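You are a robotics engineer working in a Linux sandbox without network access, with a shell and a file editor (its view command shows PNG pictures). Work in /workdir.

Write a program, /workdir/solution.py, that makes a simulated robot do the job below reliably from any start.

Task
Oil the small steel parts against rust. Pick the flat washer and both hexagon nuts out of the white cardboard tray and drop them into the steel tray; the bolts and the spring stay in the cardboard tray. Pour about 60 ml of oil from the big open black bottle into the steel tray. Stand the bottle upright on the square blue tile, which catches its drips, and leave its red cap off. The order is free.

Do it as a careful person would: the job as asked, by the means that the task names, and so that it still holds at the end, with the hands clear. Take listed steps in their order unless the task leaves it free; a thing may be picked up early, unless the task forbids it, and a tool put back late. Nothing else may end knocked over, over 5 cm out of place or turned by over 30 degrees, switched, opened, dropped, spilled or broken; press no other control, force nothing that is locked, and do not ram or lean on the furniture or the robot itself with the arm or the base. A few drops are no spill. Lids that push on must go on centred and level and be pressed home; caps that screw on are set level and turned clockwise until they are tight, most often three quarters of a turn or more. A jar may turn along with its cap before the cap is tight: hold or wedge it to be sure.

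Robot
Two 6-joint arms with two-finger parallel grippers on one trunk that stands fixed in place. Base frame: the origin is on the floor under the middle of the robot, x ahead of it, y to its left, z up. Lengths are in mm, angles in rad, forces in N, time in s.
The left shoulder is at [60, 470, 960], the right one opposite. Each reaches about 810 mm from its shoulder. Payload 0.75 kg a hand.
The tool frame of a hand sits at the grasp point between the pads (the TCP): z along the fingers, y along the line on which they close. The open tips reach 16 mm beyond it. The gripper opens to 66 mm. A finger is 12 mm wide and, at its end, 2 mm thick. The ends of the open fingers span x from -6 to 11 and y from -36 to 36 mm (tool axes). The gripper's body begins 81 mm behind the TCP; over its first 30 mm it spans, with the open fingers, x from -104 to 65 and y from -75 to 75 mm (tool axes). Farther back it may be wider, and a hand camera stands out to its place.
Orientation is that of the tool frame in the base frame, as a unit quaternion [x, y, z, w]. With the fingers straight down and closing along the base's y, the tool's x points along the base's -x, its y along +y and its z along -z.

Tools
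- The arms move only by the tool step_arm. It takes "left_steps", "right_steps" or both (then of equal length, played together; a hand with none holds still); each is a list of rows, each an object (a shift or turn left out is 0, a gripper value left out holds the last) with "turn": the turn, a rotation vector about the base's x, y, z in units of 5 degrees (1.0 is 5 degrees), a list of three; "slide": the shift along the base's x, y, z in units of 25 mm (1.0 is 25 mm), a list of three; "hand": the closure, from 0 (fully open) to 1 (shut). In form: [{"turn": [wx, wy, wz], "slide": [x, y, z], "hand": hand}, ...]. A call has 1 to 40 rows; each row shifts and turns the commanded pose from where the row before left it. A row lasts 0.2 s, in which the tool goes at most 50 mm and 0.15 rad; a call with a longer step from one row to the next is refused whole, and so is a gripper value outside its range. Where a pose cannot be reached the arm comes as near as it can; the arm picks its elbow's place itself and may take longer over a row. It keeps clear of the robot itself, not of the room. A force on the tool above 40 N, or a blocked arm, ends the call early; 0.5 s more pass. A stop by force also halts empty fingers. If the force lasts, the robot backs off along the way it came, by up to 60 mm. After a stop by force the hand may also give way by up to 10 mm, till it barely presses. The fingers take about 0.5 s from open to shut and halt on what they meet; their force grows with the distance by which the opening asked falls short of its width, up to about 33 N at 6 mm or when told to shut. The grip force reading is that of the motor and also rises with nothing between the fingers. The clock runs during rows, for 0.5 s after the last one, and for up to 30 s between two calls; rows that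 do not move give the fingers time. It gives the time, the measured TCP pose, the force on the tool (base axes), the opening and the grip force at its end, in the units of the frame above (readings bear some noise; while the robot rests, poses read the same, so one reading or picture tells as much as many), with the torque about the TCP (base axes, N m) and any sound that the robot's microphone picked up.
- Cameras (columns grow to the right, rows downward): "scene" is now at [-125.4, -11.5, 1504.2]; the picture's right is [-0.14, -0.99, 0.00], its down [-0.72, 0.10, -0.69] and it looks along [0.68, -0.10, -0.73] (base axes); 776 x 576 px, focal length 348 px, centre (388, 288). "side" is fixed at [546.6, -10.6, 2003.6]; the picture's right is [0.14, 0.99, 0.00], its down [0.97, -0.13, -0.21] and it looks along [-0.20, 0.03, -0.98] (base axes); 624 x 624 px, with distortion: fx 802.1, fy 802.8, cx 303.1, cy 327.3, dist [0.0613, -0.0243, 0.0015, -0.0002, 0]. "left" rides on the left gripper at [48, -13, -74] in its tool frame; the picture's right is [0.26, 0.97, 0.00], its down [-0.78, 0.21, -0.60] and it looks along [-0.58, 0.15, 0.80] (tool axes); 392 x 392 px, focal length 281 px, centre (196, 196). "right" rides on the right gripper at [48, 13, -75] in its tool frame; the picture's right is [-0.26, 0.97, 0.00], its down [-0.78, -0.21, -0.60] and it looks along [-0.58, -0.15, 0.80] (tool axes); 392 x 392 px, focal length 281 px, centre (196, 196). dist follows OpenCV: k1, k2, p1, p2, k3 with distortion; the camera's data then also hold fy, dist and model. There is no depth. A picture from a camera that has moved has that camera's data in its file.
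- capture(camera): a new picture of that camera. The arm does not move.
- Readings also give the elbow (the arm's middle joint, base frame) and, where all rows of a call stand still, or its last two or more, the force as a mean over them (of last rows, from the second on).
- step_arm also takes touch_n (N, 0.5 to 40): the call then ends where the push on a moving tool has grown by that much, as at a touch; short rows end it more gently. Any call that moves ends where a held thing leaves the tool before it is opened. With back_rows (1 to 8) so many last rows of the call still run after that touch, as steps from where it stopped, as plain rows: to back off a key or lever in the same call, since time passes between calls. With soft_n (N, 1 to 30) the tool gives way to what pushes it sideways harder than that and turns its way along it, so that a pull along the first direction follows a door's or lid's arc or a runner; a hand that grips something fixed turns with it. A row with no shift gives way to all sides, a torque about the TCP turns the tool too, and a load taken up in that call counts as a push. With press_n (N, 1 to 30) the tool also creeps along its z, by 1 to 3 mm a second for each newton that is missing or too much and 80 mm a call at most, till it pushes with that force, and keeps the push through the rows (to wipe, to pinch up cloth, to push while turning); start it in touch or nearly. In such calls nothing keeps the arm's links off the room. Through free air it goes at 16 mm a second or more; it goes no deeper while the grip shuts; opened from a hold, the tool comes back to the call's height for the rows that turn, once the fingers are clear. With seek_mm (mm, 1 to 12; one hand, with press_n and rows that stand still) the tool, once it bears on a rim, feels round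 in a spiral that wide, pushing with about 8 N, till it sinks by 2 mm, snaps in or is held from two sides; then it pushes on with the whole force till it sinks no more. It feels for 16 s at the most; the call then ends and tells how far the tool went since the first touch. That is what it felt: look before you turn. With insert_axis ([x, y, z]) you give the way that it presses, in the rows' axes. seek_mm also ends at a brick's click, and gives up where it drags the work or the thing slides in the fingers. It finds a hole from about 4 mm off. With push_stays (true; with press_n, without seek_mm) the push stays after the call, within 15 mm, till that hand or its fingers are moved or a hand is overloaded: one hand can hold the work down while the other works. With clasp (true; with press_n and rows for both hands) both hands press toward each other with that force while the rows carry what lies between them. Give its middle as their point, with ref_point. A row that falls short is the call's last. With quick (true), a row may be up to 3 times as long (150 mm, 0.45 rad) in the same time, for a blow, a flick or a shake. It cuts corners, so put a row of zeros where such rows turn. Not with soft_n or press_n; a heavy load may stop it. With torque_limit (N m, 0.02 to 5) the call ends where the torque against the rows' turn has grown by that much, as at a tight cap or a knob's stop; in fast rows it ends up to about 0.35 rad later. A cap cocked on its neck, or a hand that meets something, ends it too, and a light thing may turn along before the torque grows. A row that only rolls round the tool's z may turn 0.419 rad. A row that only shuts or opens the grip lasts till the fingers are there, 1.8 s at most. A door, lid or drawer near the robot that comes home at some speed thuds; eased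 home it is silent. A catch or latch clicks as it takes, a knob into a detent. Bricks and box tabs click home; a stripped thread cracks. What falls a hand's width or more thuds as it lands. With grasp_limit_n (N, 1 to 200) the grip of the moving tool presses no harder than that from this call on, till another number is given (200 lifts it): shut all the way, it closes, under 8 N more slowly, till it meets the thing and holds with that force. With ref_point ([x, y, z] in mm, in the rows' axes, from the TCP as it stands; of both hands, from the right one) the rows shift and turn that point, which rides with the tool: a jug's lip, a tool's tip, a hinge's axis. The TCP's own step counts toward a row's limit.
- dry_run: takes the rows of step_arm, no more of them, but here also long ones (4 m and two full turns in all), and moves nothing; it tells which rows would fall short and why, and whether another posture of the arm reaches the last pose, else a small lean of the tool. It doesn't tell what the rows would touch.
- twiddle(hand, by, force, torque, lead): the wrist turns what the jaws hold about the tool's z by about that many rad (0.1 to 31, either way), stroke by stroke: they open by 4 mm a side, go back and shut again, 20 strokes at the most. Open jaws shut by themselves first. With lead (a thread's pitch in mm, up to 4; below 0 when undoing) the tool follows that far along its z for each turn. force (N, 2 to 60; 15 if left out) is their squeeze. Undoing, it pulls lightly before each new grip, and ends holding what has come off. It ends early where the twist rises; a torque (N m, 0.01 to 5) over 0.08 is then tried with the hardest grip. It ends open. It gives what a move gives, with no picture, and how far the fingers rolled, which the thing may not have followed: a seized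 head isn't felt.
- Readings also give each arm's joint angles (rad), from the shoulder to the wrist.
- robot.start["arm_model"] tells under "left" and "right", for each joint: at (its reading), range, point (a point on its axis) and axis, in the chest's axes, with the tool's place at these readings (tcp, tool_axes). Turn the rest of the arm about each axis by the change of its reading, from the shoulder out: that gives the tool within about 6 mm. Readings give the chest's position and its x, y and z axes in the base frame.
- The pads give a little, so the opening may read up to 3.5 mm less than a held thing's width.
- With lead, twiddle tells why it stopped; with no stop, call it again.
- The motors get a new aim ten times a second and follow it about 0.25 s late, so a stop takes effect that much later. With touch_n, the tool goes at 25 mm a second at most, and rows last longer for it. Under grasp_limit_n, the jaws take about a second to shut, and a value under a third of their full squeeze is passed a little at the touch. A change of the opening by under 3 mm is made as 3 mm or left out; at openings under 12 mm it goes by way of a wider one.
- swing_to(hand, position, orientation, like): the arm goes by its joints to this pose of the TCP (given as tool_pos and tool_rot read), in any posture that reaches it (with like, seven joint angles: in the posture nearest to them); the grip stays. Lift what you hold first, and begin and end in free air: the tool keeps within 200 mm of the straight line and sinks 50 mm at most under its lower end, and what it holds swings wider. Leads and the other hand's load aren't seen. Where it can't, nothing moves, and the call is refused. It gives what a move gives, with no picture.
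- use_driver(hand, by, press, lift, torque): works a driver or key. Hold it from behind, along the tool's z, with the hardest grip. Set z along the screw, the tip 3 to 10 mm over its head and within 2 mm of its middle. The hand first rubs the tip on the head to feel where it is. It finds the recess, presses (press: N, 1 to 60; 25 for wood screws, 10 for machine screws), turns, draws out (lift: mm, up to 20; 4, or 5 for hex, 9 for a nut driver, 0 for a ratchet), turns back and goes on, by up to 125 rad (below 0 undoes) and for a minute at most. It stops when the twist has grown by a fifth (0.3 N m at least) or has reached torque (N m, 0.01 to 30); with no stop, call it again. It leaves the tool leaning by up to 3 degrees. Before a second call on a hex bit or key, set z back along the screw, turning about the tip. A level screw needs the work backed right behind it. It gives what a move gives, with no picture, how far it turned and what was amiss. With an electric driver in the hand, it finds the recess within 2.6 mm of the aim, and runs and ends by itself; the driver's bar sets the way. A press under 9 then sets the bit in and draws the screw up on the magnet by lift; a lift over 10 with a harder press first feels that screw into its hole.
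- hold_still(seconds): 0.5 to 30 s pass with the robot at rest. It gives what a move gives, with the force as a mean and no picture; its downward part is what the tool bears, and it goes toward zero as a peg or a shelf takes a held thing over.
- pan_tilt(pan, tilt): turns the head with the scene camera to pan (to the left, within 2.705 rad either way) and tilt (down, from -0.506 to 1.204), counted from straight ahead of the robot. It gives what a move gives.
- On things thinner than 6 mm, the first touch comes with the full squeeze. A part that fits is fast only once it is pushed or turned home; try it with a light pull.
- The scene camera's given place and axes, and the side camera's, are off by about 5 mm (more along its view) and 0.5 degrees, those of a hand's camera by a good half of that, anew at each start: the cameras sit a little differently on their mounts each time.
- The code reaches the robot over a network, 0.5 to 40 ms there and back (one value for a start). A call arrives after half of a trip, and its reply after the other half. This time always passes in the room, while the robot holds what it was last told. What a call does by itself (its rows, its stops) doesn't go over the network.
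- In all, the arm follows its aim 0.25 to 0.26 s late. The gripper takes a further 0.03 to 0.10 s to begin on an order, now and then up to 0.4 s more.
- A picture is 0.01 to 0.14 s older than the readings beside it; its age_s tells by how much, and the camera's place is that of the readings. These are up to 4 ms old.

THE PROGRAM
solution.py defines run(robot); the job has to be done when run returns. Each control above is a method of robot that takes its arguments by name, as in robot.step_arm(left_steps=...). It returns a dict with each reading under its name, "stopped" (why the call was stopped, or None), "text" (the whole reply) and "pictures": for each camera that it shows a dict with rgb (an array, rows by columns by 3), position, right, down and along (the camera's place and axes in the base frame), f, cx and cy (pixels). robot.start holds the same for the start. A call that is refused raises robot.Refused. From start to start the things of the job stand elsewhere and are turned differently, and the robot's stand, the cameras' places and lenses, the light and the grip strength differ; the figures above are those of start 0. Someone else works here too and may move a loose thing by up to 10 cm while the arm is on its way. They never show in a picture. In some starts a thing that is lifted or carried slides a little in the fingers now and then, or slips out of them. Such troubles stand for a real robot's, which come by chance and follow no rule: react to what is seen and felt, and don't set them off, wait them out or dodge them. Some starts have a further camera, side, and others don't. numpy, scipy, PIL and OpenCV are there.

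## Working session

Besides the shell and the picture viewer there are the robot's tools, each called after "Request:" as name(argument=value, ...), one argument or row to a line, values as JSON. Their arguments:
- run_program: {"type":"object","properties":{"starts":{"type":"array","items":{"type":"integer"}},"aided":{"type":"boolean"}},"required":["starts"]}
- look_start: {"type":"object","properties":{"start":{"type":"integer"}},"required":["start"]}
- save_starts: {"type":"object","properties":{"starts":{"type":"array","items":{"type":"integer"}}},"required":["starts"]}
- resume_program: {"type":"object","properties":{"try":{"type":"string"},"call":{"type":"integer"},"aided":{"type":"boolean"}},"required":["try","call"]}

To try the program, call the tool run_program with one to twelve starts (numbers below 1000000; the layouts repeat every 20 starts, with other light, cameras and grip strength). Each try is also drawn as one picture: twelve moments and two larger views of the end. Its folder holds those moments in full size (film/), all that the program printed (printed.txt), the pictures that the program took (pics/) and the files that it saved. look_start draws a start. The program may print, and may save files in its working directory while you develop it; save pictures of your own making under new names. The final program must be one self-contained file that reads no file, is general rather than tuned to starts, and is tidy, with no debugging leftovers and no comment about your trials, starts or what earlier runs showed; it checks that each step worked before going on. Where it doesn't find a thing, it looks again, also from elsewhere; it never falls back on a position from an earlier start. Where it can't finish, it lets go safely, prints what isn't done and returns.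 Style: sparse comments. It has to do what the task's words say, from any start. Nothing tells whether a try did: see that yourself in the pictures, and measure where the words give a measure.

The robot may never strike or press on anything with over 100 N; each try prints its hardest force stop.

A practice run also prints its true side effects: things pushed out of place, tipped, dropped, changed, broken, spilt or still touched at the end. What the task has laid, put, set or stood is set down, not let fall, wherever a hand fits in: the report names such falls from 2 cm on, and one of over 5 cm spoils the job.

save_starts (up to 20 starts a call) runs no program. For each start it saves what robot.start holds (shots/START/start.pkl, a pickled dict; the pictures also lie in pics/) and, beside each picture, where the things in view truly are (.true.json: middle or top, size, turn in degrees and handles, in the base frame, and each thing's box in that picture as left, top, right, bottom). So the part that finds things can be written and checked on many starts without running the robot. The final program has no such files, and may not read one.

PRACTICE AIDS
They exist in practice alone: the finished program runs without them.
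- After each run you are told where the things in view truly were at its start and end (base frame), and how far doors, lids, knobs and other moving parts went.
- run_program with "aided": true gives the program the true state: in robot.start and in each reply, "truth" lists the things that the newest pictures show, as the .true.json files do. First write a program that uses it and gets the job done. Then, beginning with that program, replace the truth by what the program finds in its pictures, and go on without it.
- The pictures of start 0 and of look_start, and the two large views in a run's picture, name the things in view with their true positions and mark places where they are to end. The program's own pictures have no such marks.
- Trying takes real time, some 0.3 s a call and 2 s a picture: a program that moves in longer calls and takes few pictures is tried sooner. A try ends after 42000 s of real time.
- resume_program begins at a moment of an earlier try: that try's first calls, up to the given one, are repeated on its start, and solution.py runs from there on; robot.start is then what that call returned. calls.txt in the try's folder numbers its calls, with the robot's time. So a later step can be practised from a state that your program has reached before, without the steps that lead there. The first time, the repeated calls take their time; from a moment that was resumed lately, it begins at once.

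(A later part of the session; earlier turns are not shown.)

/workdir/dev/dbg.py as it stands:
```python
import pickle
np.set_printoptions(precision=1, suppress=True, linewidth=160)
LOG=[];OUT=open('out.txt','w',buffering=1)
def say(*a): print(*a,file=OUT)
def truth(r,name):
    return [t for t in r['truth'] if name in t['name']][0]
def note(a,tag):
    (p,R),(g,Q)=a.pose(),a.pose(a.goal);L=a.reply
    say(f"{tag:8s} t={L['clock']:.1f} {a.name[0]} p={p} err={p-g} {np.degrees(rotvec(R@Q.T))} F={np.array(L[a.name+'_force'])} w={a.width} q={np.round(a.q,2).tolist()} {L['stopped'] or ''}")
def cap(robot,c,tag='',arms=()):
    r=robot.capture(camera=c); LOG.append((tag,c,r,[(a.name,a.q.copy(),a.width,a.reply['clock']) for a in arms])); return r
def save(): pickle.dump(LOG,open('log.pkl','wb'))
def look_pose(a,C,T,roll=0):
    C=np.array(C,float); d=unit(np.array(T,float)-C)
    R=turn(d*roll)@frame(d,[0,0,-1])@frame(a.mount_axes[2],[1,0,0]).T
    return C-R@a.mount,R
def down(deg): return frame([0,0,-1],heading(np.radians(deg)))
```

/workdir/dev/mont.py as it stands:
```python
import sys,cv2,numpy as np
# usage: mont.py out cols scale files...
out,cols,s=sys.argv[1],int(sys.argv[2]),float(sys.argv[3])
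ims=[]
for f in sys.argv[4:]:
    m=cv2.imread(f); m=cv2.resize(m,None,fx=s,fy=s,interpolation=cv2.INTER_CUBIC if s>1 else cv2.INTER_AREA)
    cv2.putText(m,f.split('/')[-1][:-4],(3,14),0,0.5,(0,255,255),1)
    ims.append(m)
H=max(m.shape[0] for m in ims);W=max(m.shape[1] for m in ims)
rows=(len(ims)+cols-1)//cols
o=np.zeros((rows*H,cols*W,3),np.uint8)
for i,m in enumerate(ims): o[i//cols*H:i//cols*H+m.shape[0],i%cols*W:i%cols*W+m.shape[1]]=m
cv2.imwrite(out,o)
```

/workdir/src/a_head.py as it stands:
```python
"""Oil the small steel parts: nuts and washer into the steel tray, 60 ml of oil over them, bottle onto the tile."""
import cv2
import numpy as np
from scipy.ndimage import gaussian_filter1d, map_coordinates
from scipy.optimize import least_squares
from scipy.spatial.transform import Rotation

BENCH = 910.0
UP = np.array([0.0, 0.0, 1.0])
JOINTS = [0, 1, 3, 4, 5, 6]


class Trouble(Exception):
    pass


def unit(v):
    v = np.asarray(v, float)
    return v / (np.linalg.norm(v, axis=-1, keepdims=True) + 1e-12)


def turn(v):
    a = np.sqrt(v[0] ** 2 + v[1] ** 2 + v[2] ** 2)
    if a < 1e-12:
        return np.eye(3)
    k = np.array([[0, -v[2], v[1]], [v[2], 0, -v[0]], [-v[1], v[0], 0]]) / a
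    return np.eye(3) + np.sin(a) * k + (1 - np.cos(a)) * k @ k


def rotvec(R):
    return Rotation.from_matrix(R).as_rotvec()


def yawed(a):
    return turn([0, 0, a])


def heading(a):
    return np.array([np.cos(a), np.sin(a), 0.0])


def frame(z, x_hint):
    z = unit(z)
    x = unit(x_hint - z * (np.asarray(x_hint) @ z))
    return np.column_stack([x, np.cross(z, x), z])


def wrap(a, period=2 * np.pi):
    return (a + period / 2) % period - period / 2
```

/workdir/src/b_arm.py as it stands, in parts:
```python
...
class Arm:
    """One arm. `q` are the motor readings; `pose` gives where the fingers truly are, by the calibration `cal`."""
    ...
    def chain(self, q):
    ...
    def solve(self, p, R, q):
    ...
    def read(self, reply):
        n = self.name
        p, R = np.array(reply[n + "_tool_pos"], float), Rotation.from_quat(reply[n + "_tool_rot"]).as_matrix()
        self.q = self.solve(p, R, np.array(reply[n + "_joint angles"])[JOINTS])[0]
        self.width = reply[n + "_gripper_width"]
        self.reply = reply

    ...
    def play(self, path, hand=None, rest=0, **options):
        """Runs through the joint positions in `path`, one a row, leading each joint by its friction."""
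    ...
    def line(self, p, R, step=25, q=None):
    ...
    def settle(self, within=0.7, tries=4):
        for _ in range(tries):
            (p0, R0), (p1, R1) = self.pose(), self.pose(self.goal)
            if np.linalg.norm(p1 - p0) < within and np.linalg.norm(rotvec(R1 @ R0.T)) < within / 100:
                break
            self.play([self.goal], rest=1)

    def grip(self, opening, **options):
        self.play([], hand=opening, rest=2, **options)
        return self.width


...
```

View /workdir/v/m.png

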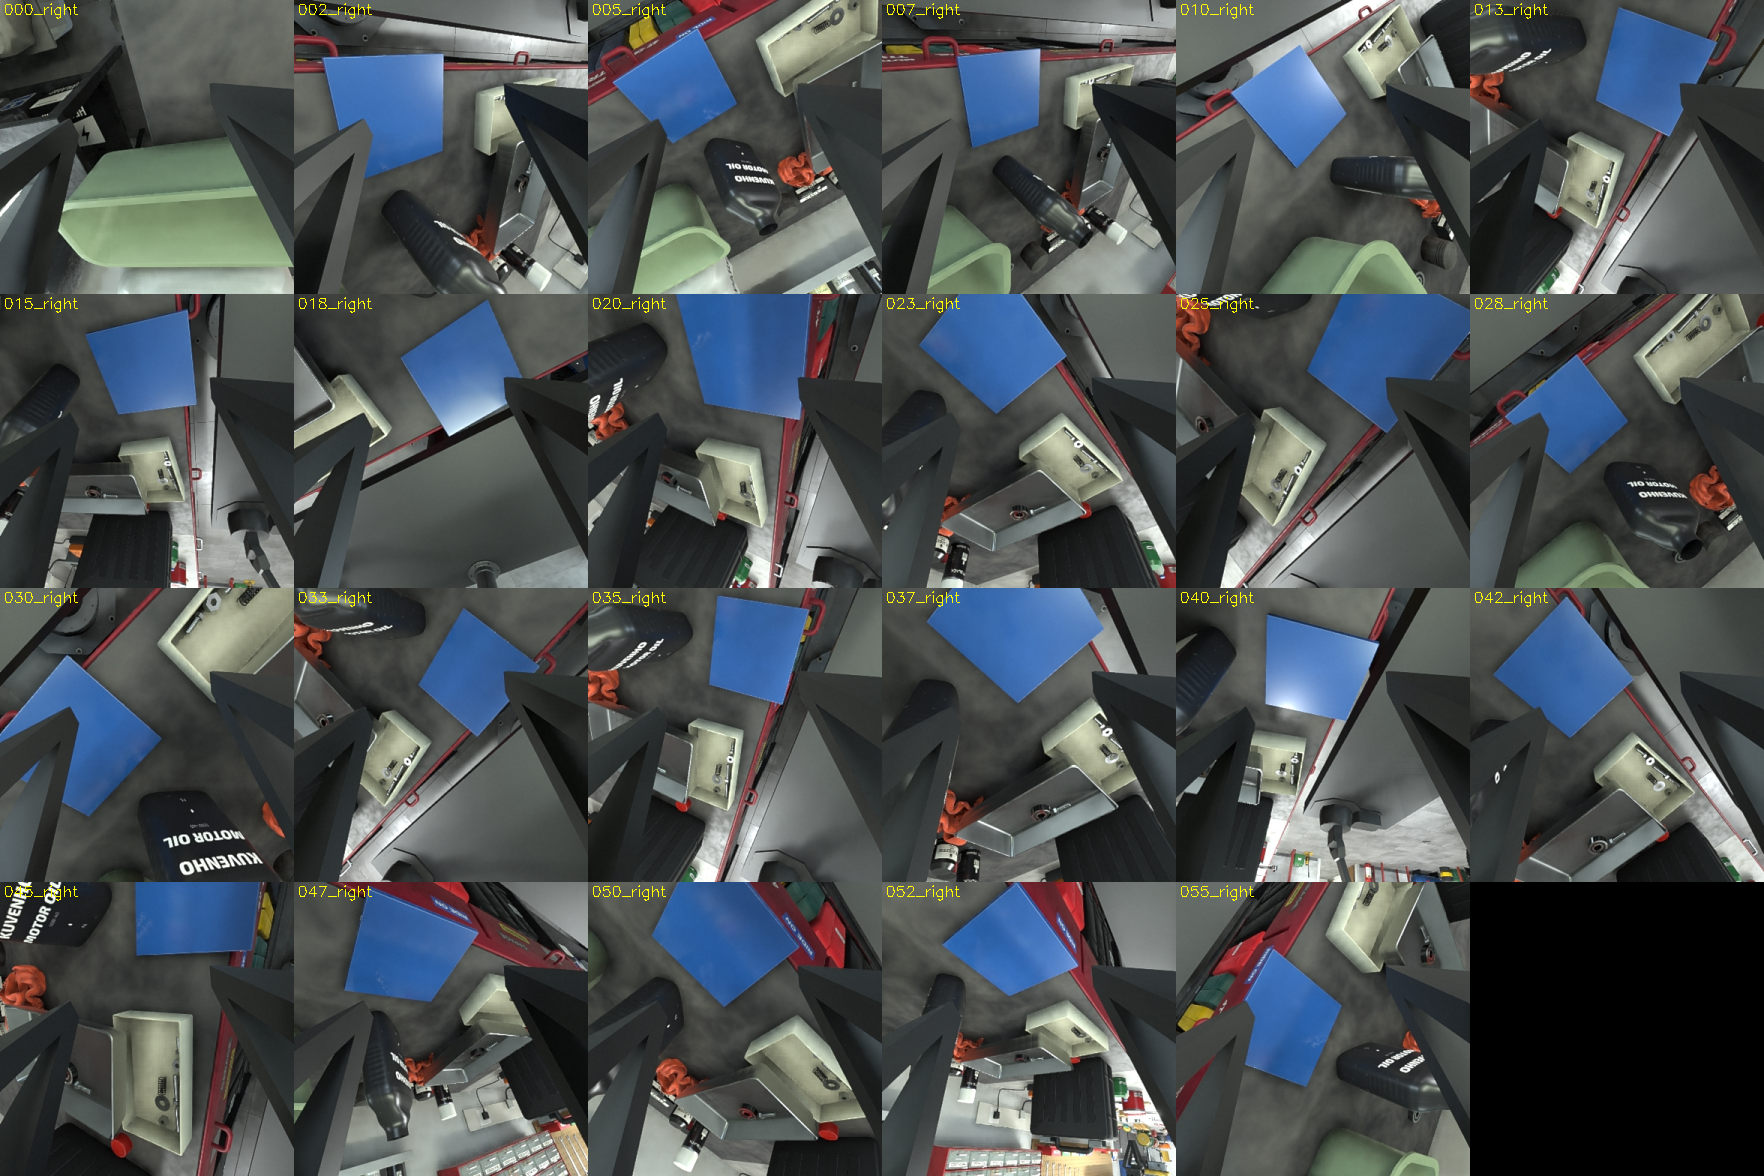

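```bash
cd /workdir && cat > dev/e5.py <<'EOF'
def pour_pose(lip,al,psi,phi,th,zg=112):
    RB=yawed(psi)@turn([0,th,0])@yawed(-phi)
    o=lip-RB@(np.array([0,0,223])+17*heading(phi))
    Rt=frame([np.cos(al),0,-np.sin(al)],[0,0,-1])
    return o+RB@[-6,0,zg],RB@Rt
def run(robot):
    r=Arm(robot,'right');l=Arm(robot,'left')
    r.cal=np.r_[np.radians([2.02,0.67,-0.69,-5.78,0.24,-1.65]),-4.64,4.67,2.17,np.radians([-0.28,0.17,0.12])]
    l.cal=np.r_[np.radians([-0.14,-0.24,0.51,1.93,-1.98,-3.44]),2.53,2.19,-6.2,np.radians([0.23,0.47,0.12])]
    try:
        b=truth(robot.start,'motor oil');c=np.array(b['centre']);c[2]=910
        yaw=np.radians(41);al=np.radians(35)
        p,R=look_pose(l,[340,190,1190],[560,20,954])
        l.play(l.line(p+[0,0,60],R));l.play(l.line(p,R),rest=1);note(l,'watch')
        cap(robot,'left','w',[l,r])
        Rt=yawed(yaw)@frame([np.cos(al),0,-np.sin(al)],[0,0,-1])
        g=c+yawed(yaw)@[-6,0,112]
        pre=g-heading(yaw)*90
        r.play(r.line(pre+[0,0,110],Rt));note(r,'above')
        r.play(r.line(pre,Rt),rest=1);note(r,'pre');r.settle();note(r,'pre2')
        cap(robot,'right','pre',[l,r])
        r.play(r.line(g,Rt,10),rest=1);note(r,'in');r.settle();note(r,'in2')
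        cap(robot,'right','in',[l,r])
        r.grip(0);note(r,'grip')
        t=cap(robot,'scene','grip',[l,r]);say(truth(t,'motor oil'))
        r.load=6
        r.play(r.line(g+[0,0,90],Rt,10),rest=1);note(r,'lift');r.settle();note(r,'lift2')
        t=cap(robot,'scene','lift',[l,r]);say(truth(t,'motor oil'))
        psi=np.radians(135);phi=np.radians(90)
        lip=np.array([450,65,1115.])
        for th,lp in ((0,[470,-110,1230]),(20,[470,-40,1200]),(40,[455,30,1150]),(50,lip)):
            r.play(r.line(*pour_pose(np.array(lp,float),al,psi,phi,np.radians(th)),15),rest=1);note(r,'t%d'%th)
        for th in range(54,92,3):
            lip[2]=np.interp(th,[50,90],[1140,1060])
            r.play(r.line(*pour_pose(lip,al,psi,phi,np.radians(th)),6),rest=1);note(r,'t%d'%th)
            t=cap(robot,'left','t%d'%th,[l,r])
            if th%9==0: t=cap(robot,'scene','t%d'%th,[l,r]);say(truth(t,'motor oil'),truth(t,'steel parts'))
        say(r.reply['text'])
    finally: save()
EOF
cat src/a_head.py src/b_arm.py dev/dbg.py dev/e5.py > solution.py
```

```text
(no output)
```

Request:
run_program(
  starts=[2],
  aided=true,
)

```text
start 2: the program ran to its end; ended at 53 s after 59 calls; force stops 1, the hardest at 40 N; side effects: oil bottle tipped; oil bottle/cap was pushed out of place; steel tray was pushed out of place; case top was pushed out of place; oil bottle is still touched; case top catch1 is still touched; picture: runs/006_start2/film.png
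truly, at the start (base frame, mm): M10 washer middle [320.0, 129.0, 915.0], turned -83.0 degrees; steel parts tray middle [490.0, 80.0, 973.0], turned 180.0 degrees; M10 nut middle [297.0, 51.0, 918.0], turned -85.0 degrees; M10 nut middle [313.0, 159.0, 918.0], turned -86.0 degrees; motor oil bottle middle [479.0, -160.0, 1021.0], turned -139.0 degrees; wall tile middle [306.0, -177.0, 914.0], turned -177.0 degrees; front catch of the bit case middle [367.0, 338.0, 1166.0], turned to -0.0 degrees (shut 0.0, open 80.0); bit case middle [450.0, 374.0, 1052.0], turned -90.0 degrees; oil filter middle [350.0, 590.0, 945.0], turned -180.0 degrees; bit case lid middle [450.0, 309.0, 1033.0], turned to -0.0 degrees (shut 0.0, open 88.0); rear catch of the bit case middle [533.0, 338.0, 1166.0], turned to -0.0 degrees (shut 0.0, open 80.0); planter trough middle [548.0, -470.0, 985.0], turned -90.0 degrees; threadlock bottle middle [350.0, 700.0, 945.0], turned -180.0 degrees; lid middle [400.0, 260.0, 921.0], turned -180.0 degrees; brake pad middle [470.0, 647.0, 915.0], turned -180.0 degrees; M8 x 40 bolt middle [287.0, 143.0, 921.0], turned -80.0 degrees
truly, at the end (base frame, mm): M10 washer middle [319.0, 105.0, 915.0], turned -85.0 degrees; steel parts tray middle [477.0, 18.0, 955.0], turned -179.0 degrees; M10 nut middle [292.0, 28.0, 918.0], turned -88.0 degrees; M10 nut middle [314.0, 135.0, 918.0], turned -89.0 degrees; motor oil bottle middle [528.0, -12.0, 1077.0], turned -135.0 degrees; wall tile middle [306.0, -177.0, 914.0], turned -177.0 degrees; front catch of the bit case middle [435.0, 167.0, 1166.0], turned to -0.0 degrees (shut 0.0, open 80.0); 42 mm ball bearing middle [481.0, 53.0, 942.0], turned 177.0 degrees; M8 x 30 bolt middle [442.0, 69.0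, 950.0], turned 178.0 degrees; bit case middle [462.0, 254.0, 1052.0], turned -41.0 degrees; bit case lid middle [511.0, 211.0, 1032.0], turned to -0.0 degrees (shut 0.0, open 88.0); rear catch of the bit case middle [544.0, 292.0, 1166.0], turned to -0.0 degrees (shut 0.0, open 80.0); orange rag middle [692.0, -2.0, 942.0], turned -71.0 degrees; cardboard parts tray middle [327.0, 52.0, 930.0], turned -87.0 degrees; 30 mm spring middle [317.0, 69.0, 921.0], turned -92.0 degrees; M8 x 40 bolt middle [287.0, 120.0, 921.0], turned -83.0 degrees
truly, parts that move: front catch of the bit case turns from 0 (shut) to 80 (open) degrees: -0 at the start, -0 to -0 on the way, -0 at the end; bit case lid turns from 0 (shut) to 88 (open) degrees: -0 at the start, -0 to -0 on the way, -0 at the end; rear catch of the bit case turns from 0 (shut) to 80 (open) degrees: -0 at the start, -0 to -0 on the way, -0 at the end; far bench drawer slides from 0 (shut) to 416 (open) mm: 0 at the start, 0 to 0 on the way, 0 at the end
```

```bash
cd /workdir && cat runs/006_start2/out.txt | cut -c1-330
```

```text
watch    t=4.8 l p=[ 387.3  160.5 1179.1] err=[0. 0. 0.] [0. 0. 0.] F=[-11.3   9.4 -13.6] w=65.9 q=[0.69, 0.14, 1.03, 0.13, 1.63, 0.08] stopped in row 4 (left hand): the force on the tool passed its limit at 40 N (the readings are from after the stop); the commanded pose is now the measured one
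above    t=8.0 r p=[ 407.1 -224.5 1129.3] err=[ 0.5 -1.5 -2.7] [-0.7  0.6  0.2] F=[1.1 0.5 8.3] w=66.0 q=[0.52, -0.32, 1.95, 0.34, 0.58, -0.27] 
pre      t=9.9 r p=[ 406.6 -221.6 1021.9] err=[ 0.   1.4 -0.1] [ 0.3 -0.1 -0.2] F=[ 0.4 -2.4  3.4] w=66.0 q=[0.53, -0.23, 2.25, 0.74, 0.2, -0.69] 
pre2     t=13.6 r p=[ 406.3 -222.2 1022.3] err=[-0.3  0.8  0.3] [ 0.2 -0.1  0.1] F=[13.4  9.4 -0.5] w=66.0 q=[0.53, -0.23, 2.25, 0.76, 0.21, -0.71] 
in       t=16.2 r p=[ 473.9 -163.8 1022.6] err=[-0.6  0.1  0.6] [ 0.1 -0.   0.2] F=[-13.5  -7.7  -2.8] w=66.0 q=[0.56, 0.04, 1.93, 0.55, 0.22, -0.48] 
in2      t=20.1 r p=[ 475.  -164.4 1021.3] err=[ 0.5 -0.5 -0.7] [-0.1 -0.2 -0.2] F=[14.1  6.6 -1.7] w=66.0 q=[0.56, 0.05, 1.94, 0.53, 0.22, -0.45] 
grip     t=21.5 r p=[ 474.7 -165.1 1021.1] err=[ 0.2 -1.1 -0.9] [-0.3  0.  -0.2] F=[13.5  7.7 -0.7] w=55.2 q=[0.56, 0.05, 1.93, 0.51, 0.22, -0.44] 
{'name': 'motor oil bottle', 'centre': [478.0, -159.0, 1022.0], 'size': [117.0, 58.0, 223.0], 'yaw': -139.0, 'tilt': 0, 'foot_top_z': [910.0, 1133.0]}
lift     t=24.2 r p=[ 474.1 -163.3 1102.9] err=[-0.4  0.7 -9.1] [-1.3  0.9  0.3] F=[  1.    0.9 -14.5] w=55.1 q=[0.57, -0.02, 1.72, 0.28, 0.52, -0.21] 
lift2    t=28.0 r p=[ 475.4 -165.2 1109.9] err=[ 0.9 -1.2 -2.1] [-0.5 -0.6 -0.3] F=[18.   9.3  1.2] w=55.1 q=[0.57, -0.03, 1.72, 0.27, 0.49, -0.2] 
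{'name': 'motor oil bottle', 'centre': [478.0, -159.0, 1111.0], 'size': [117.0, 58.0, 223.0], 'yaw': -139.0, 'tilt': 1, 'foot_top_z': [998.0, 1223.0]}
t0       t=29.3 r p=[ 475.7 -124.5 1121.7] err=[-2.   1.8  2.7] [0.7 0.3 0.4] F=[-14.7  -9.5 -11.7] w=55.1 q=[0.61, 0.05, 1.59, 0.34, 0.55, -0.25] 
t20      t=31.3 r p=[ 504.5  -80.7 1101.6] err=[0.6 1.7 0.1] [ 0.3  0.2 -0.3] F=[-14.2 -15.3 -11.6] w=55.1 q=[0.75, 0.22, 1.45, -0.31, 0.52, 0.11] 
t40      t=33.2 r p=[ 509.9  -32.6 1073.4] err=[-0.5  1.3 -2.5] [0.  0.5 0.1] F=[-12.2 -19.5  -7.4] w=55.2 q=[0.89, 0.39, 1.35, -0.88, 0.6, 0.4] 
t50      t=34.5 r p=[ 512.9   -5.3 1056.1] err=[-0.7  1.8 -0.5] [ 0.3 -0.   0.4] F=[-12.6 -20.2  -5.3] w=55.2 q=[0.94, 0.5, 1.27, -1.13, 0.67, 0.49] 
t54      t=36.3 r p=[ 516.7  -10.1 1077.7] err=[ 0.3 -0.3 -2.8] [-0.1  0.7 -0.2] F=[  5.2   4.2 -11.7] w=55.2 q=[0.94, 0.5, 1.23, -1.1, 0.71, 0.38] 
{'name': 'motor oil bottle', 'centre': [520.0, -4.0, 1078.0], 'size': [117.0, 58.0, 223.0], 'yaw': -135.0, 'tilt': 54, 'foot_top_z': [988.0, 1167.0]} {'name': 'steel parts tray', 'centre': [477.0, 18.0, 955.0], 'size': [270.0, 170.0, 45.0], 'yaw': -179.0, 'tilt': 11, 'foot_top_z': [908.0, 1003.0]}
t57      t=37.7 r p=[ 518.3  -13.  1076.8] err=[ 0.2 -1.3 -3. ] [-0.7 -0.2  0.2] F=[2.4 3.4 4.4] w=55.2 q=[0.94, 0.5, 1.26, -1.19, 0.71, 0.42] 
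t60      t=39.0 r p=[ 520.8  -13.5 1081.2] err=[ 1.  -0.3  2. ] [ 0.4 -0.2 -0.2] F=[3.1 2.9 3.3] w=55.2 q=[0.95, 0.5, 1.25, -1.24, 0.73, 0.43] 
t63      t=40.4 r p=[ 520.7  -15.4 1079.2] err=[-0.4 -0.7  0.5] [0.  0.2 0.1] F=[3.2 2.1 3. ] w=55.2 q=[0.95, 0.5, 1.27, -1.29, 0.73, 0.43] 
{'name': 'motor oil bottle', 'centre': [524.0, -9.0, 1080.0], 'size': [117.0, 58.0, 223.0], 'yaw': -135.0, 'tilt': 63, 'foot_top_z': [1003.0, 1156.0]} {'name': 'steel parts tray', 'centre': [477.0, 18.0, 955.0], 'size': [270.0, 170.0, 45.0], 'yaw': -179.0, 'tilt': 11, 'foot_top_z': [908.0, 1003.0]}
t66      t=41.8 r p=[ 523.4  -16.6 1078.3] err=[ 1.1 -0.8 -0. ] [-0.1 -0.2 -0.4] F=[2.8 2.7 3.9] w=55.2 q=[0.95, 0.52, 1.27, -1.36, 0.75, 0.45] 
t69      t=43.1 r p=[ 522.9  -15.9 1077.3] err=[-0.5  1.  -0.8] [0.2 0.5 0.4] F=[ 0.2 -1.5  1.1] w=55.2 q=[0.95, 0.52, 1.29, -1.4, 0.75, 0.45] 
t72      t=44.5 r p=[ 525.   -18.6 1079.3] err=[ 0.8 -1.   1.5] [-0.2 -0.3  0. ] F=[3.3 1.1 3.5] w=55.2 q=[0.95, 0.52, 1.3, -1.47, 0.77, 0.46] 
{'name': 'motor oil bottle', 'centre': [528.0, -13.0, 1080.0], 'size': [117.0, 58.0, 223.0], 'yaw': -135.0, 'tilt': 72, 'foot_top_z': [1018.0, 1141.0]} {'name': 'steel parts tray', 'centre': [477.0, 18.0, 955.0], 'size': [270.0, 170.0, 45.0], 'yaw': -179.0, 'tilt': 11, 'foot_top_z': [908.0, 1003.0]}
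t75      t=45.9 r p=[ 524.9  -18.3 1076.7] err=[ 0.2 -0.2 -1. ] [ 0.1  0.1 -0.3] F=[2.  0.7 3.2] w=55.2 q=[0.96, 0.53, 1.31, -1.52, 0.79, 0.47] 
t78      t=47.2 r p=[ 524.9  -18.5 1077. ] err=[-0.1 -0.  -0.5] [0.2 0.1 0.1] F=[3.3 2.4 1.6] w=55.2 q=[0.96, 0.53, 1.32, -1.58, 0.8, 0.48] 
t81      t=48.6 r p=[ 525.9  -18.3 1076.6] err=[ 0.8  0.3 -0.8] [-0.4 -0.4  0. ] F=[3.2 2.8 2.9] w=55.2 q=[0.96, 0.55, 1.33, -1.64, 0.82, 0.48] 
{'name': 'motor oil bottle', 'centre': [529.0, -12.0, 1077.0], 'size': [117.0, 58.0, 223.0], 'yaw': -135.0, 'tilt': 82, 'foot_top_z': [1032.0, 1121.0]} {'name': 'steel parts tray', 'centre': [477.0, 18.0, 955.0], 'size': [270.0, 170.0, 45.0], 'yaw': -179.0, 'tilt': 11, 'foot_top_z': [908.0, 1003.0]}
t84      t=50.0 r p=[ 525.8  -19.  1079.1] err=[ 0.7 -0.4  1.8] [0.4 0.3 0. ] F=[3.4 1.7 2.7] w=55.2 q=[0.96, 0.55, 1.33, -1.67, 0.83, 0.48] 
t87      t=51.4 r p=[ 524.6  -18.7 1076.8] err=[-0.1 -0.4 -0.4] [0.  0.1 0. ] F=[2.1 2.2 2.7] w=55.2 q=[0.96, 0.56, 1.35, -1.72, 0.86, 0.49] 
t90      t=52.7 r p=[ 524.2  -17.8 1077.3] err=[-0.1 -0.1  0.3] [-0.4 -0.4 -0.1] F=[2.5 2.5 3.4] w=55.2 q=[0.97, 0.57, 1.35, -1.78, 0.88, 0.48] 
{'name': 'motor oil bottle', 'centre': [528.0, -12.0, 1077.0], 'size': [117.0, 58.0, 223.0], 'yaw': -135.0, 'tilt': 91, 'foot_top_z': [1047.0, 1108.0]} {'name': 'steel parts tray', 'centre': [477.0, 18.0, 955.0], 'size': [270.0, 170.0, 45.0], 'yaw': -179.0, 'tilt': 11, 'foot_top_z': [908.0, 1003.0]}
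clock: 52.7
left_tool_pos: [387.1, 168.0, 1177.1]
left_tool_rot: [0.309, 0.934, -0.121, 0.133]
left_force: [-11.6, 8.6, -12.7]
left_torque: [-0.26, -0.14, 0.1]
left_gripper_width: 65.9
left_finger_force: 0.1
left_joint angles: [0.688, 0.143, 0.0, 1.033, 0.129, 1.627, 0.077]
left_elbow: [139.3, 406.1, 1247.9]
right_tool_pos: [538.6, -42.3, 1065.1]
right_tool_rot: [-0.523, 0.51, -0.434, 0.527]
right_force: [2.5, 2.5, 3.4]
right_torque: [0.17, 0.39, 0.4]
right_gripper_width: 55.2
right_finger_force: 32.8
right_joint angles: [0.967, 0.567, 0.0, 1.351, -1.778, 0.88, 0.48]
right_elbow: [180.0, -295.9, 1181.1]
right joints allow a turn about the tool's z of: [2.443, -3.491]
chest position: [0.1, 0.1, 959.9]
chest axes: [[1.0, 0.0, 0.0], [0.0, 1.0, -0.0001], [0.0, 0.0001, 1.0]]
head pan, tilt: [0.136, 0.845]
stops so far: 1, the hardest at 40 N
```

View /workdir/runs/006_start2/film.png

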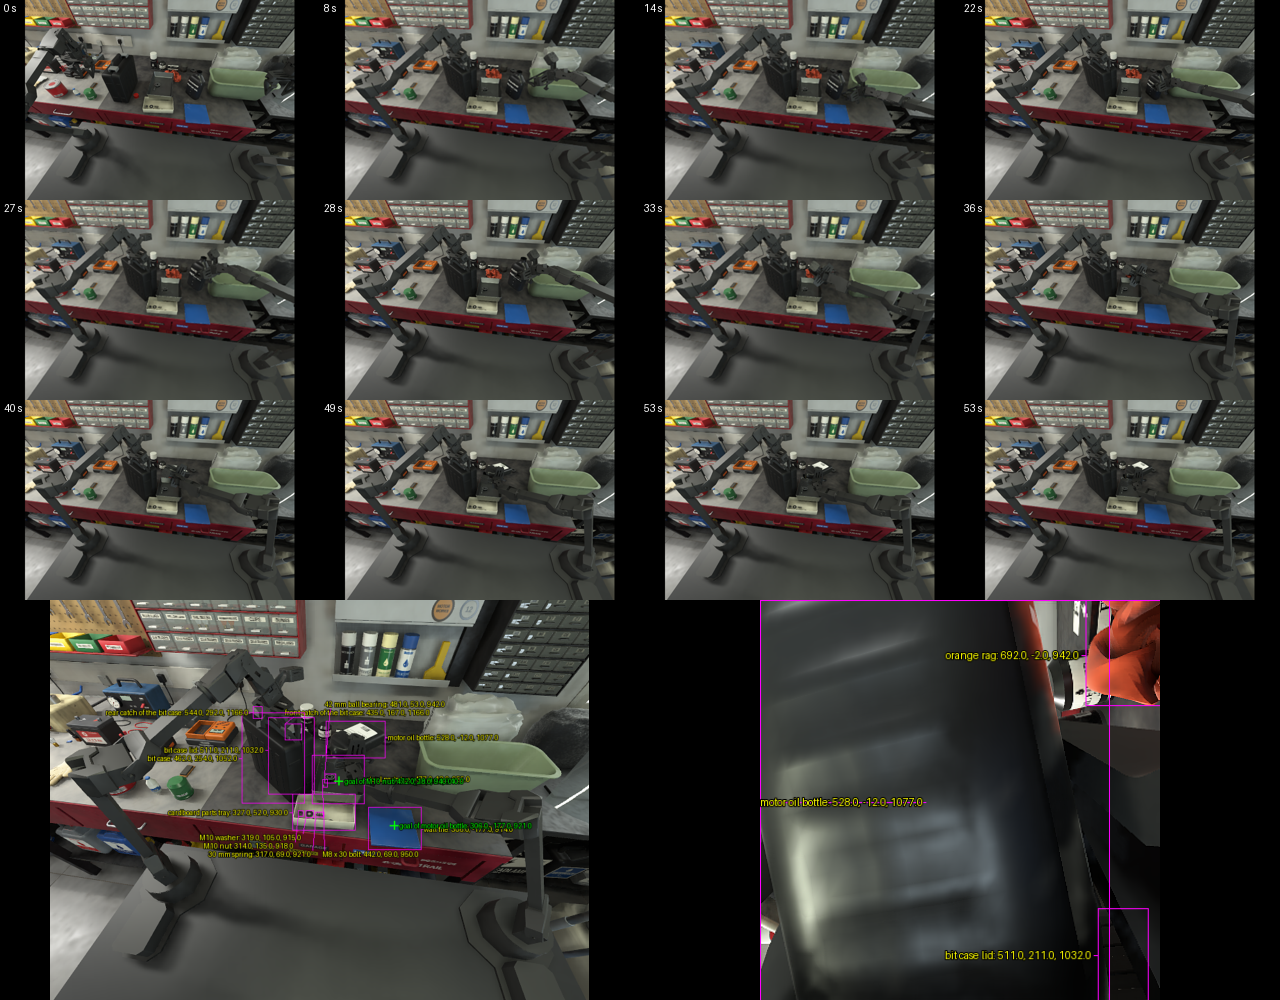

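```bash
cd /workdir && python3 dev/mont.py v/m.png 5 1 $(ls runs/006_start2/pics/*left*.png | tail -15); cat runs/006_start2/printed.txt | tail -5
```

```text
(no output)
```

View /workdir/v/m.png

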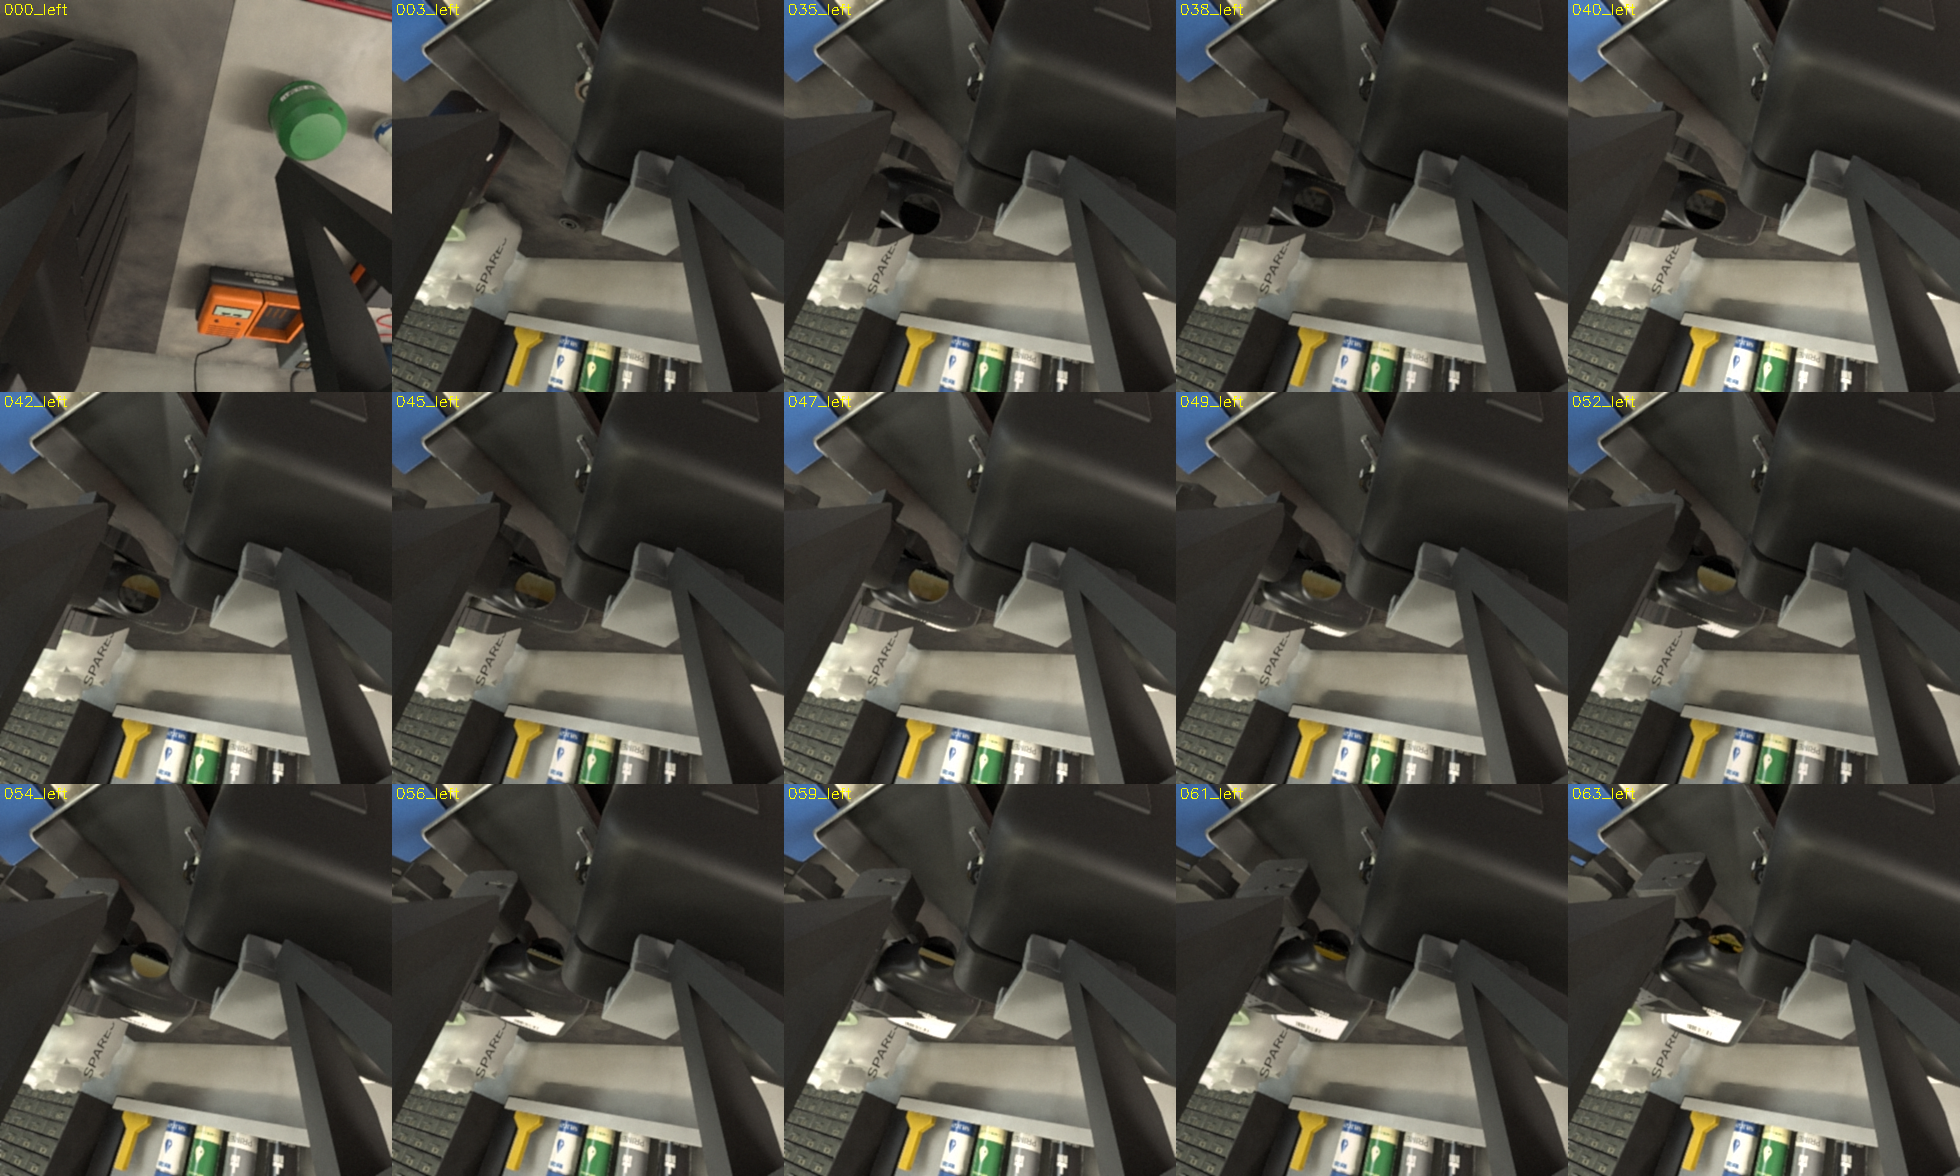

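```bash
cd /workdir && python3 - <<'EOF'
s=open('dev/e5.py').read()
s=s.replace("l.play(l.line(p+[0,0,60],R));","l.play(l.line(np.array([230,470,1250.]),down(180)));l.play(l.line(np.array([250,200,1250.]),down(150)));")
s=s.replace("[340,190,1190],[560,20,954]","[330,190,1190],[600,0,954]")
s=s.replace("for th in range(54,92,3):","for th in [54,70,80,85]+list(range(88,124,2)):")
s=s.replace("lip[2]=np.interp(th,[50,90],[1140,1060])","lip[2]=np.interp(th,[50,90,110],[1140,1070,1040])")
s=s.replace("if th%9==0:","if th%6==0:")
s=s.replace("say(r.reply['text'])","""r.play(r.line(*pour_pose(np.array([450,65,1090.]),al,psi,phi,np.radians(80)),15),rest=1);note(r,'back')
        cap(robot,'left','back',[l,r]);cap(robot,'scene','back',[l,r]);cap(robot,'side','back',[l,r])""")
open('dev/e5.py','w').write(s)
EOF
cat src/a_head.py src/b_arm.py dev/dbg.py dev/e5.py > solution.py; grep -n "down(180)" -n dev/e5.py
```

```text
14:        l.play(l.line(np.array([230,470,1250.]),down(180)));l.play(l.line(np.array([250,200,1250.]),down(150)));l.play(l.line(p,R),rest=1);note(l,'watch')
```

Request:
run_program(
  starts=[2],
  aided=true,
)

```text
start 2: the program crashed; ended at 0 s after 0 calls; force stops 0; side effects: none; picture: runs/007_start2/film.png
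truly, at the start (base frame, mm): M10 washer middle [320.0, 129.0, 915.0], turned -83.0 degrees; steel parts tray middle [490.0, 80.0, 973.0], turned 180.0 degrees; M10 nut middle [297.0, 51.0, 918.0], turned -85.0 degrees; M10 nut middle [313.0, 159.0, 918.0], turned -86.0 degrees; motor oil bottle middle [479.0, -160.0, 1021.0], turned -139.0 degrees; wall tile middle [306.0, -177.0, 914.0], turned -177.0 degrees; front catch of the bit case middle [367.0, 338.0, 1166.0], turned to -0.0 degrees (shut 0.0, open 80.0); bit case middle [450.0, 374.0, 1052.0], turned -90.0 degrees; oil filter middle [350.0, 590.0, 945.0], turned -180.0 degrees; bit case lid middle [450.0, 309.0, 1033.0], turned to -0.0 degrees (shut 0.0, open 88.0); rear catch of the bit case middle [533.0, 338.0, 1166.0], turned to -0.0 degrees (shut 0.0, open 80.0); planter trough middle [548.0, -470.0, 985.0], turned -90.0 degrees; threadlock bottle middle [350.0, 700.0, 945.0], turned -180.0 degrees; lid middle [400.0, 260.0, 921.0], turned -180.0 degrees; brake pad middle [470.0, 647.0, 915.0], turned -180.0 degrees; M8 x 40 bolt middle [287.0, 143.0, 921.0], turned -80.0 degrees
truly, at the end (base frame, mm): M10 washer middle [320.0, 129.0, 915.0], turned -83.0 degrees; steel parts tray middle [490.0, 80.0, 973.0], turned 180.0 degrees; M10 nut middle [297.0, 51.0, 918.0], turned -85.0 degrees; M10 nut middle [313.0, 159.0, 918.0], turned -86.0 degrees; motor oil bottle middle [479.0, -160.0, 1021.0], turned -139.0 degrees; wall tile middle [306.0, -177.0, 914.0], turned -177.0 degrees; front catch of the bit case middle [367.0, 338.0, 1166.0], turned to -0.0 degrees (shut 0.0, open 80.0); bit case middle [450.0, 374.0, 1052.0], turned -90.0 degrees; oil filter middle [350.0, 590.0, 945.0],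 turned -180.0 degrees; bit case lid middle [450.0, 309.0, 1033.0], turned to -0.0 degrees (shut 0.0, open 88.0); rear catch of the bit case middle [533.0, 338.0, 1166.0], turned to -0.0 degrees (shut 0.0, open 80.0); planter trough middle [548.0, -470.0, 985.0], turned -90.0 degrees; threadlock bottle middle [350.0, 700.0, 945.0], turned -180.0 degrees; lid middle [400.0, 260.0, 921.0], turned -180.0 degrees; brake pad middle [470.0, 647.0, 915.0], turned -180.0 degrees; M8 x 40 bolt middle [287.0, 143.0, 921.0], turned -80.0 degrees
truly, parts that move: front catch of the bit case turns from 0 (shut) to 80 (open) degrees: -0 at the start, -0 to -0 on the way, -0 at the end; bit case lid turns from 0 (shut) to 88 (open) degrees: -0 at the start, -0 to -0 on the way, -0 at the end; rear catch of the bit case turns from 0 (shut) to 80 (open) degrees: -0 at the start, -0 to -0 on the way, -0 at the end
Traceback (most recent call last):
  File "solution.py", line 231, in run
    l.play(l.line(np.array([230,470,1250.]),down(180)));l.play(l.line(np.array([250,200,1250.]),down(150)));l.play(l.line(p,R),rest=1);note(l,'watch')
           ~~~~~~^^^^^^^^^^^^^^^^^^^^^^^^^^^^^^^^^^^^^
  File "solution.py", line 176, in line
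    raise Trouble(f"the {self.name} arm cannot reach {np.round(p)}")
<run_path>.Trouble: the left arm cannot reach [ 230.  470. 1250.]
```

```bash
cd /workdir && cat > dev/fake.py <<'EOF'
# kinematic stand-in for the robot, to catch crashes before a real try
import pickle,sys,os,json,glob,numpy as np
from scipy.spatial.transform import Rotation
class Fake:
    class Refused(Exception): pass
    def __init__(s,n,Arm):
        s.start=pickle.load(open(f'/workdir/shots/{n}/start.pkl','rb'));T={}
        for f in glob.glob(f'/workdir/shots/{n}/pics/*.true.json'):
            for t in json.load(open(f))['things']: T[(t['name'],tuple(t['centre']))]=t
        s.start['truth']=list(T.values());s.st=dict(s.start);s.n=0;s.trace=[]
        s.A={h:Arm(s,h) for h in('left','right')};s.cmd={h:list(a.chain(a.aim)[:2]) for h,a in s.A.items()};s.q={h:a.aim.copy() for h,a in s.A.items()}
    def step_arm(s,**k):
        s.n+=1;s.st=dict(s.st);s.st['stopped']=None;s.st['text']=''
        for h in s.A:
            a=s.A[h];rows=k.get(h+'_steps',[])
            for r in rows:
                p,R=s.cmd[h];s.cmd[h]=[p+25*np.array(r.get('slide',[0,0,0])),Rotation.from_rotvec(np.radians(5*np.array(r.get('turn',[0,0,0.])))).as_matrix()@R]
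                s.q[h]=a.solve(*s.cmd[h],s.q[h])[0];s.trace.append((s.n,h,s.q[h].copy()));s.st['clock']+=.2
                if 'hand' in r: s.st[h+'_gripper_width']=66*(1-r['hand'])
            if rows:
                q=s.q[h]-np.array([0,-.012,-.006,0,0,0]);p,R=a.chain(q)[:2]
                s.st[h+'_tool_pos']=p.tolist();s.st[h+'_tool_rot']=Rotation.from_matrix(R).as_quat().tolist();s.st[h+'_joint angles']=np.insert(q,2,0).tolist()
        s.st['clock']+=.5
        return s.st
    def hold_still(s,**k): return s.st
    def pan_tilt(s,**k): return s.st
    def capture(s,camera): return {'pictures':{camera:s.start['pictures'].get(camera)},'truth':s.start['truth']}
if __name__=='__main__':
    os.chdir('/tmp');g={};exec(open('/workdir/solution.py').read(),g)
    r=Fake(int(sys.argv[1]),g['Arm']);g['run'](r);print(r.n,'calls',r.st['clock']);os.system('cut -c1-200 /tmp/out.txt | tail -%s'%(sys.argv[2] if len(sys.argv)>2 else 5))
EOF
python3 - <<'EOF'
import pickle
exec(open('/workdir/src/a_head.py').read());exec(open('/workdir/src/b_arm.py').read())
np.set_printoptions(precision=2, suppress=True, linewidth=160)
class Rb: start=pickle.load(open('/workdir/shots/2/start.pkl','rb'))
A=Arm(Rb,'left');print(A.range.T,A.at,A.points,A.axes)
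for q in ([0,-0.34,1.59,0,1.9,0],[0,-0.5,1.5,0,1.9,0],[0,-0.6,1.5,0,2.0,0],[0,-0.4,1.3,0,2.0,0],[0,-0.3,1.2,0,2.0,0]):
    p,R,P,_=A.chain(np.array(q));print(q,p,R[:,2],P[4])
EOF
```

```text
[[-3.05 -1.82  0.03 -3.05 -1.83 -3.05]
 [ 3.05  1.22  3.11  3.05  2.2   3.05]] [-0.   -0.34  1.59  0.    1.9  -0.  ] [[  60.1  470.   911.8]
 [  60.1  470.   959.9]
 [  17.4  469.9 1262.8]
 [ 207.3  470.4 1325.7]
 [ 302.2  470.6 1357.1]
 [ 301.1  470.6 1252.4]] [[ 0.    0.   -1.  ]
 [-0.    1.    0.  ]
 [-0.    1.    0.  ]
 [-0.95 -0.   -0.31]
 [-0.    1.   -0.  ]
 [ 0.01  0.    1.  ]]
[0, -0.34, 1.59, 0, 1.9, 0] [ 299.31  470.05 1157.47] [-0.01 -0.   -1.  ] [ 300.9   470.01 1357.17]
[0, -0.5, 1.5, 0, 1.9, 0] [ 268.85  470.04 1219.92] [ 0.24  0.   -0.97] [ 220.99  470.   1413.81]
[0, -0.6, 1.5, 0, 2.0, 0] [ 222.73  470.04 1233.72] [ 0.24  0.   -0.97] [ 174.87  470.   1427.61]
[0, -0.4, 1.3, 0, 2.0, 0] [ 281.01  470.05 1252.  ] [ 0.24  0.   -0.97] [ 233.15  470.01 1445.89]
[0, -0.3, 1.2, 0, 2.0, 0] [ 311.22  470.05 1256.7 ] [ 0.24  0.   -0.97] [ 263.36  470.01 1450.58]
```

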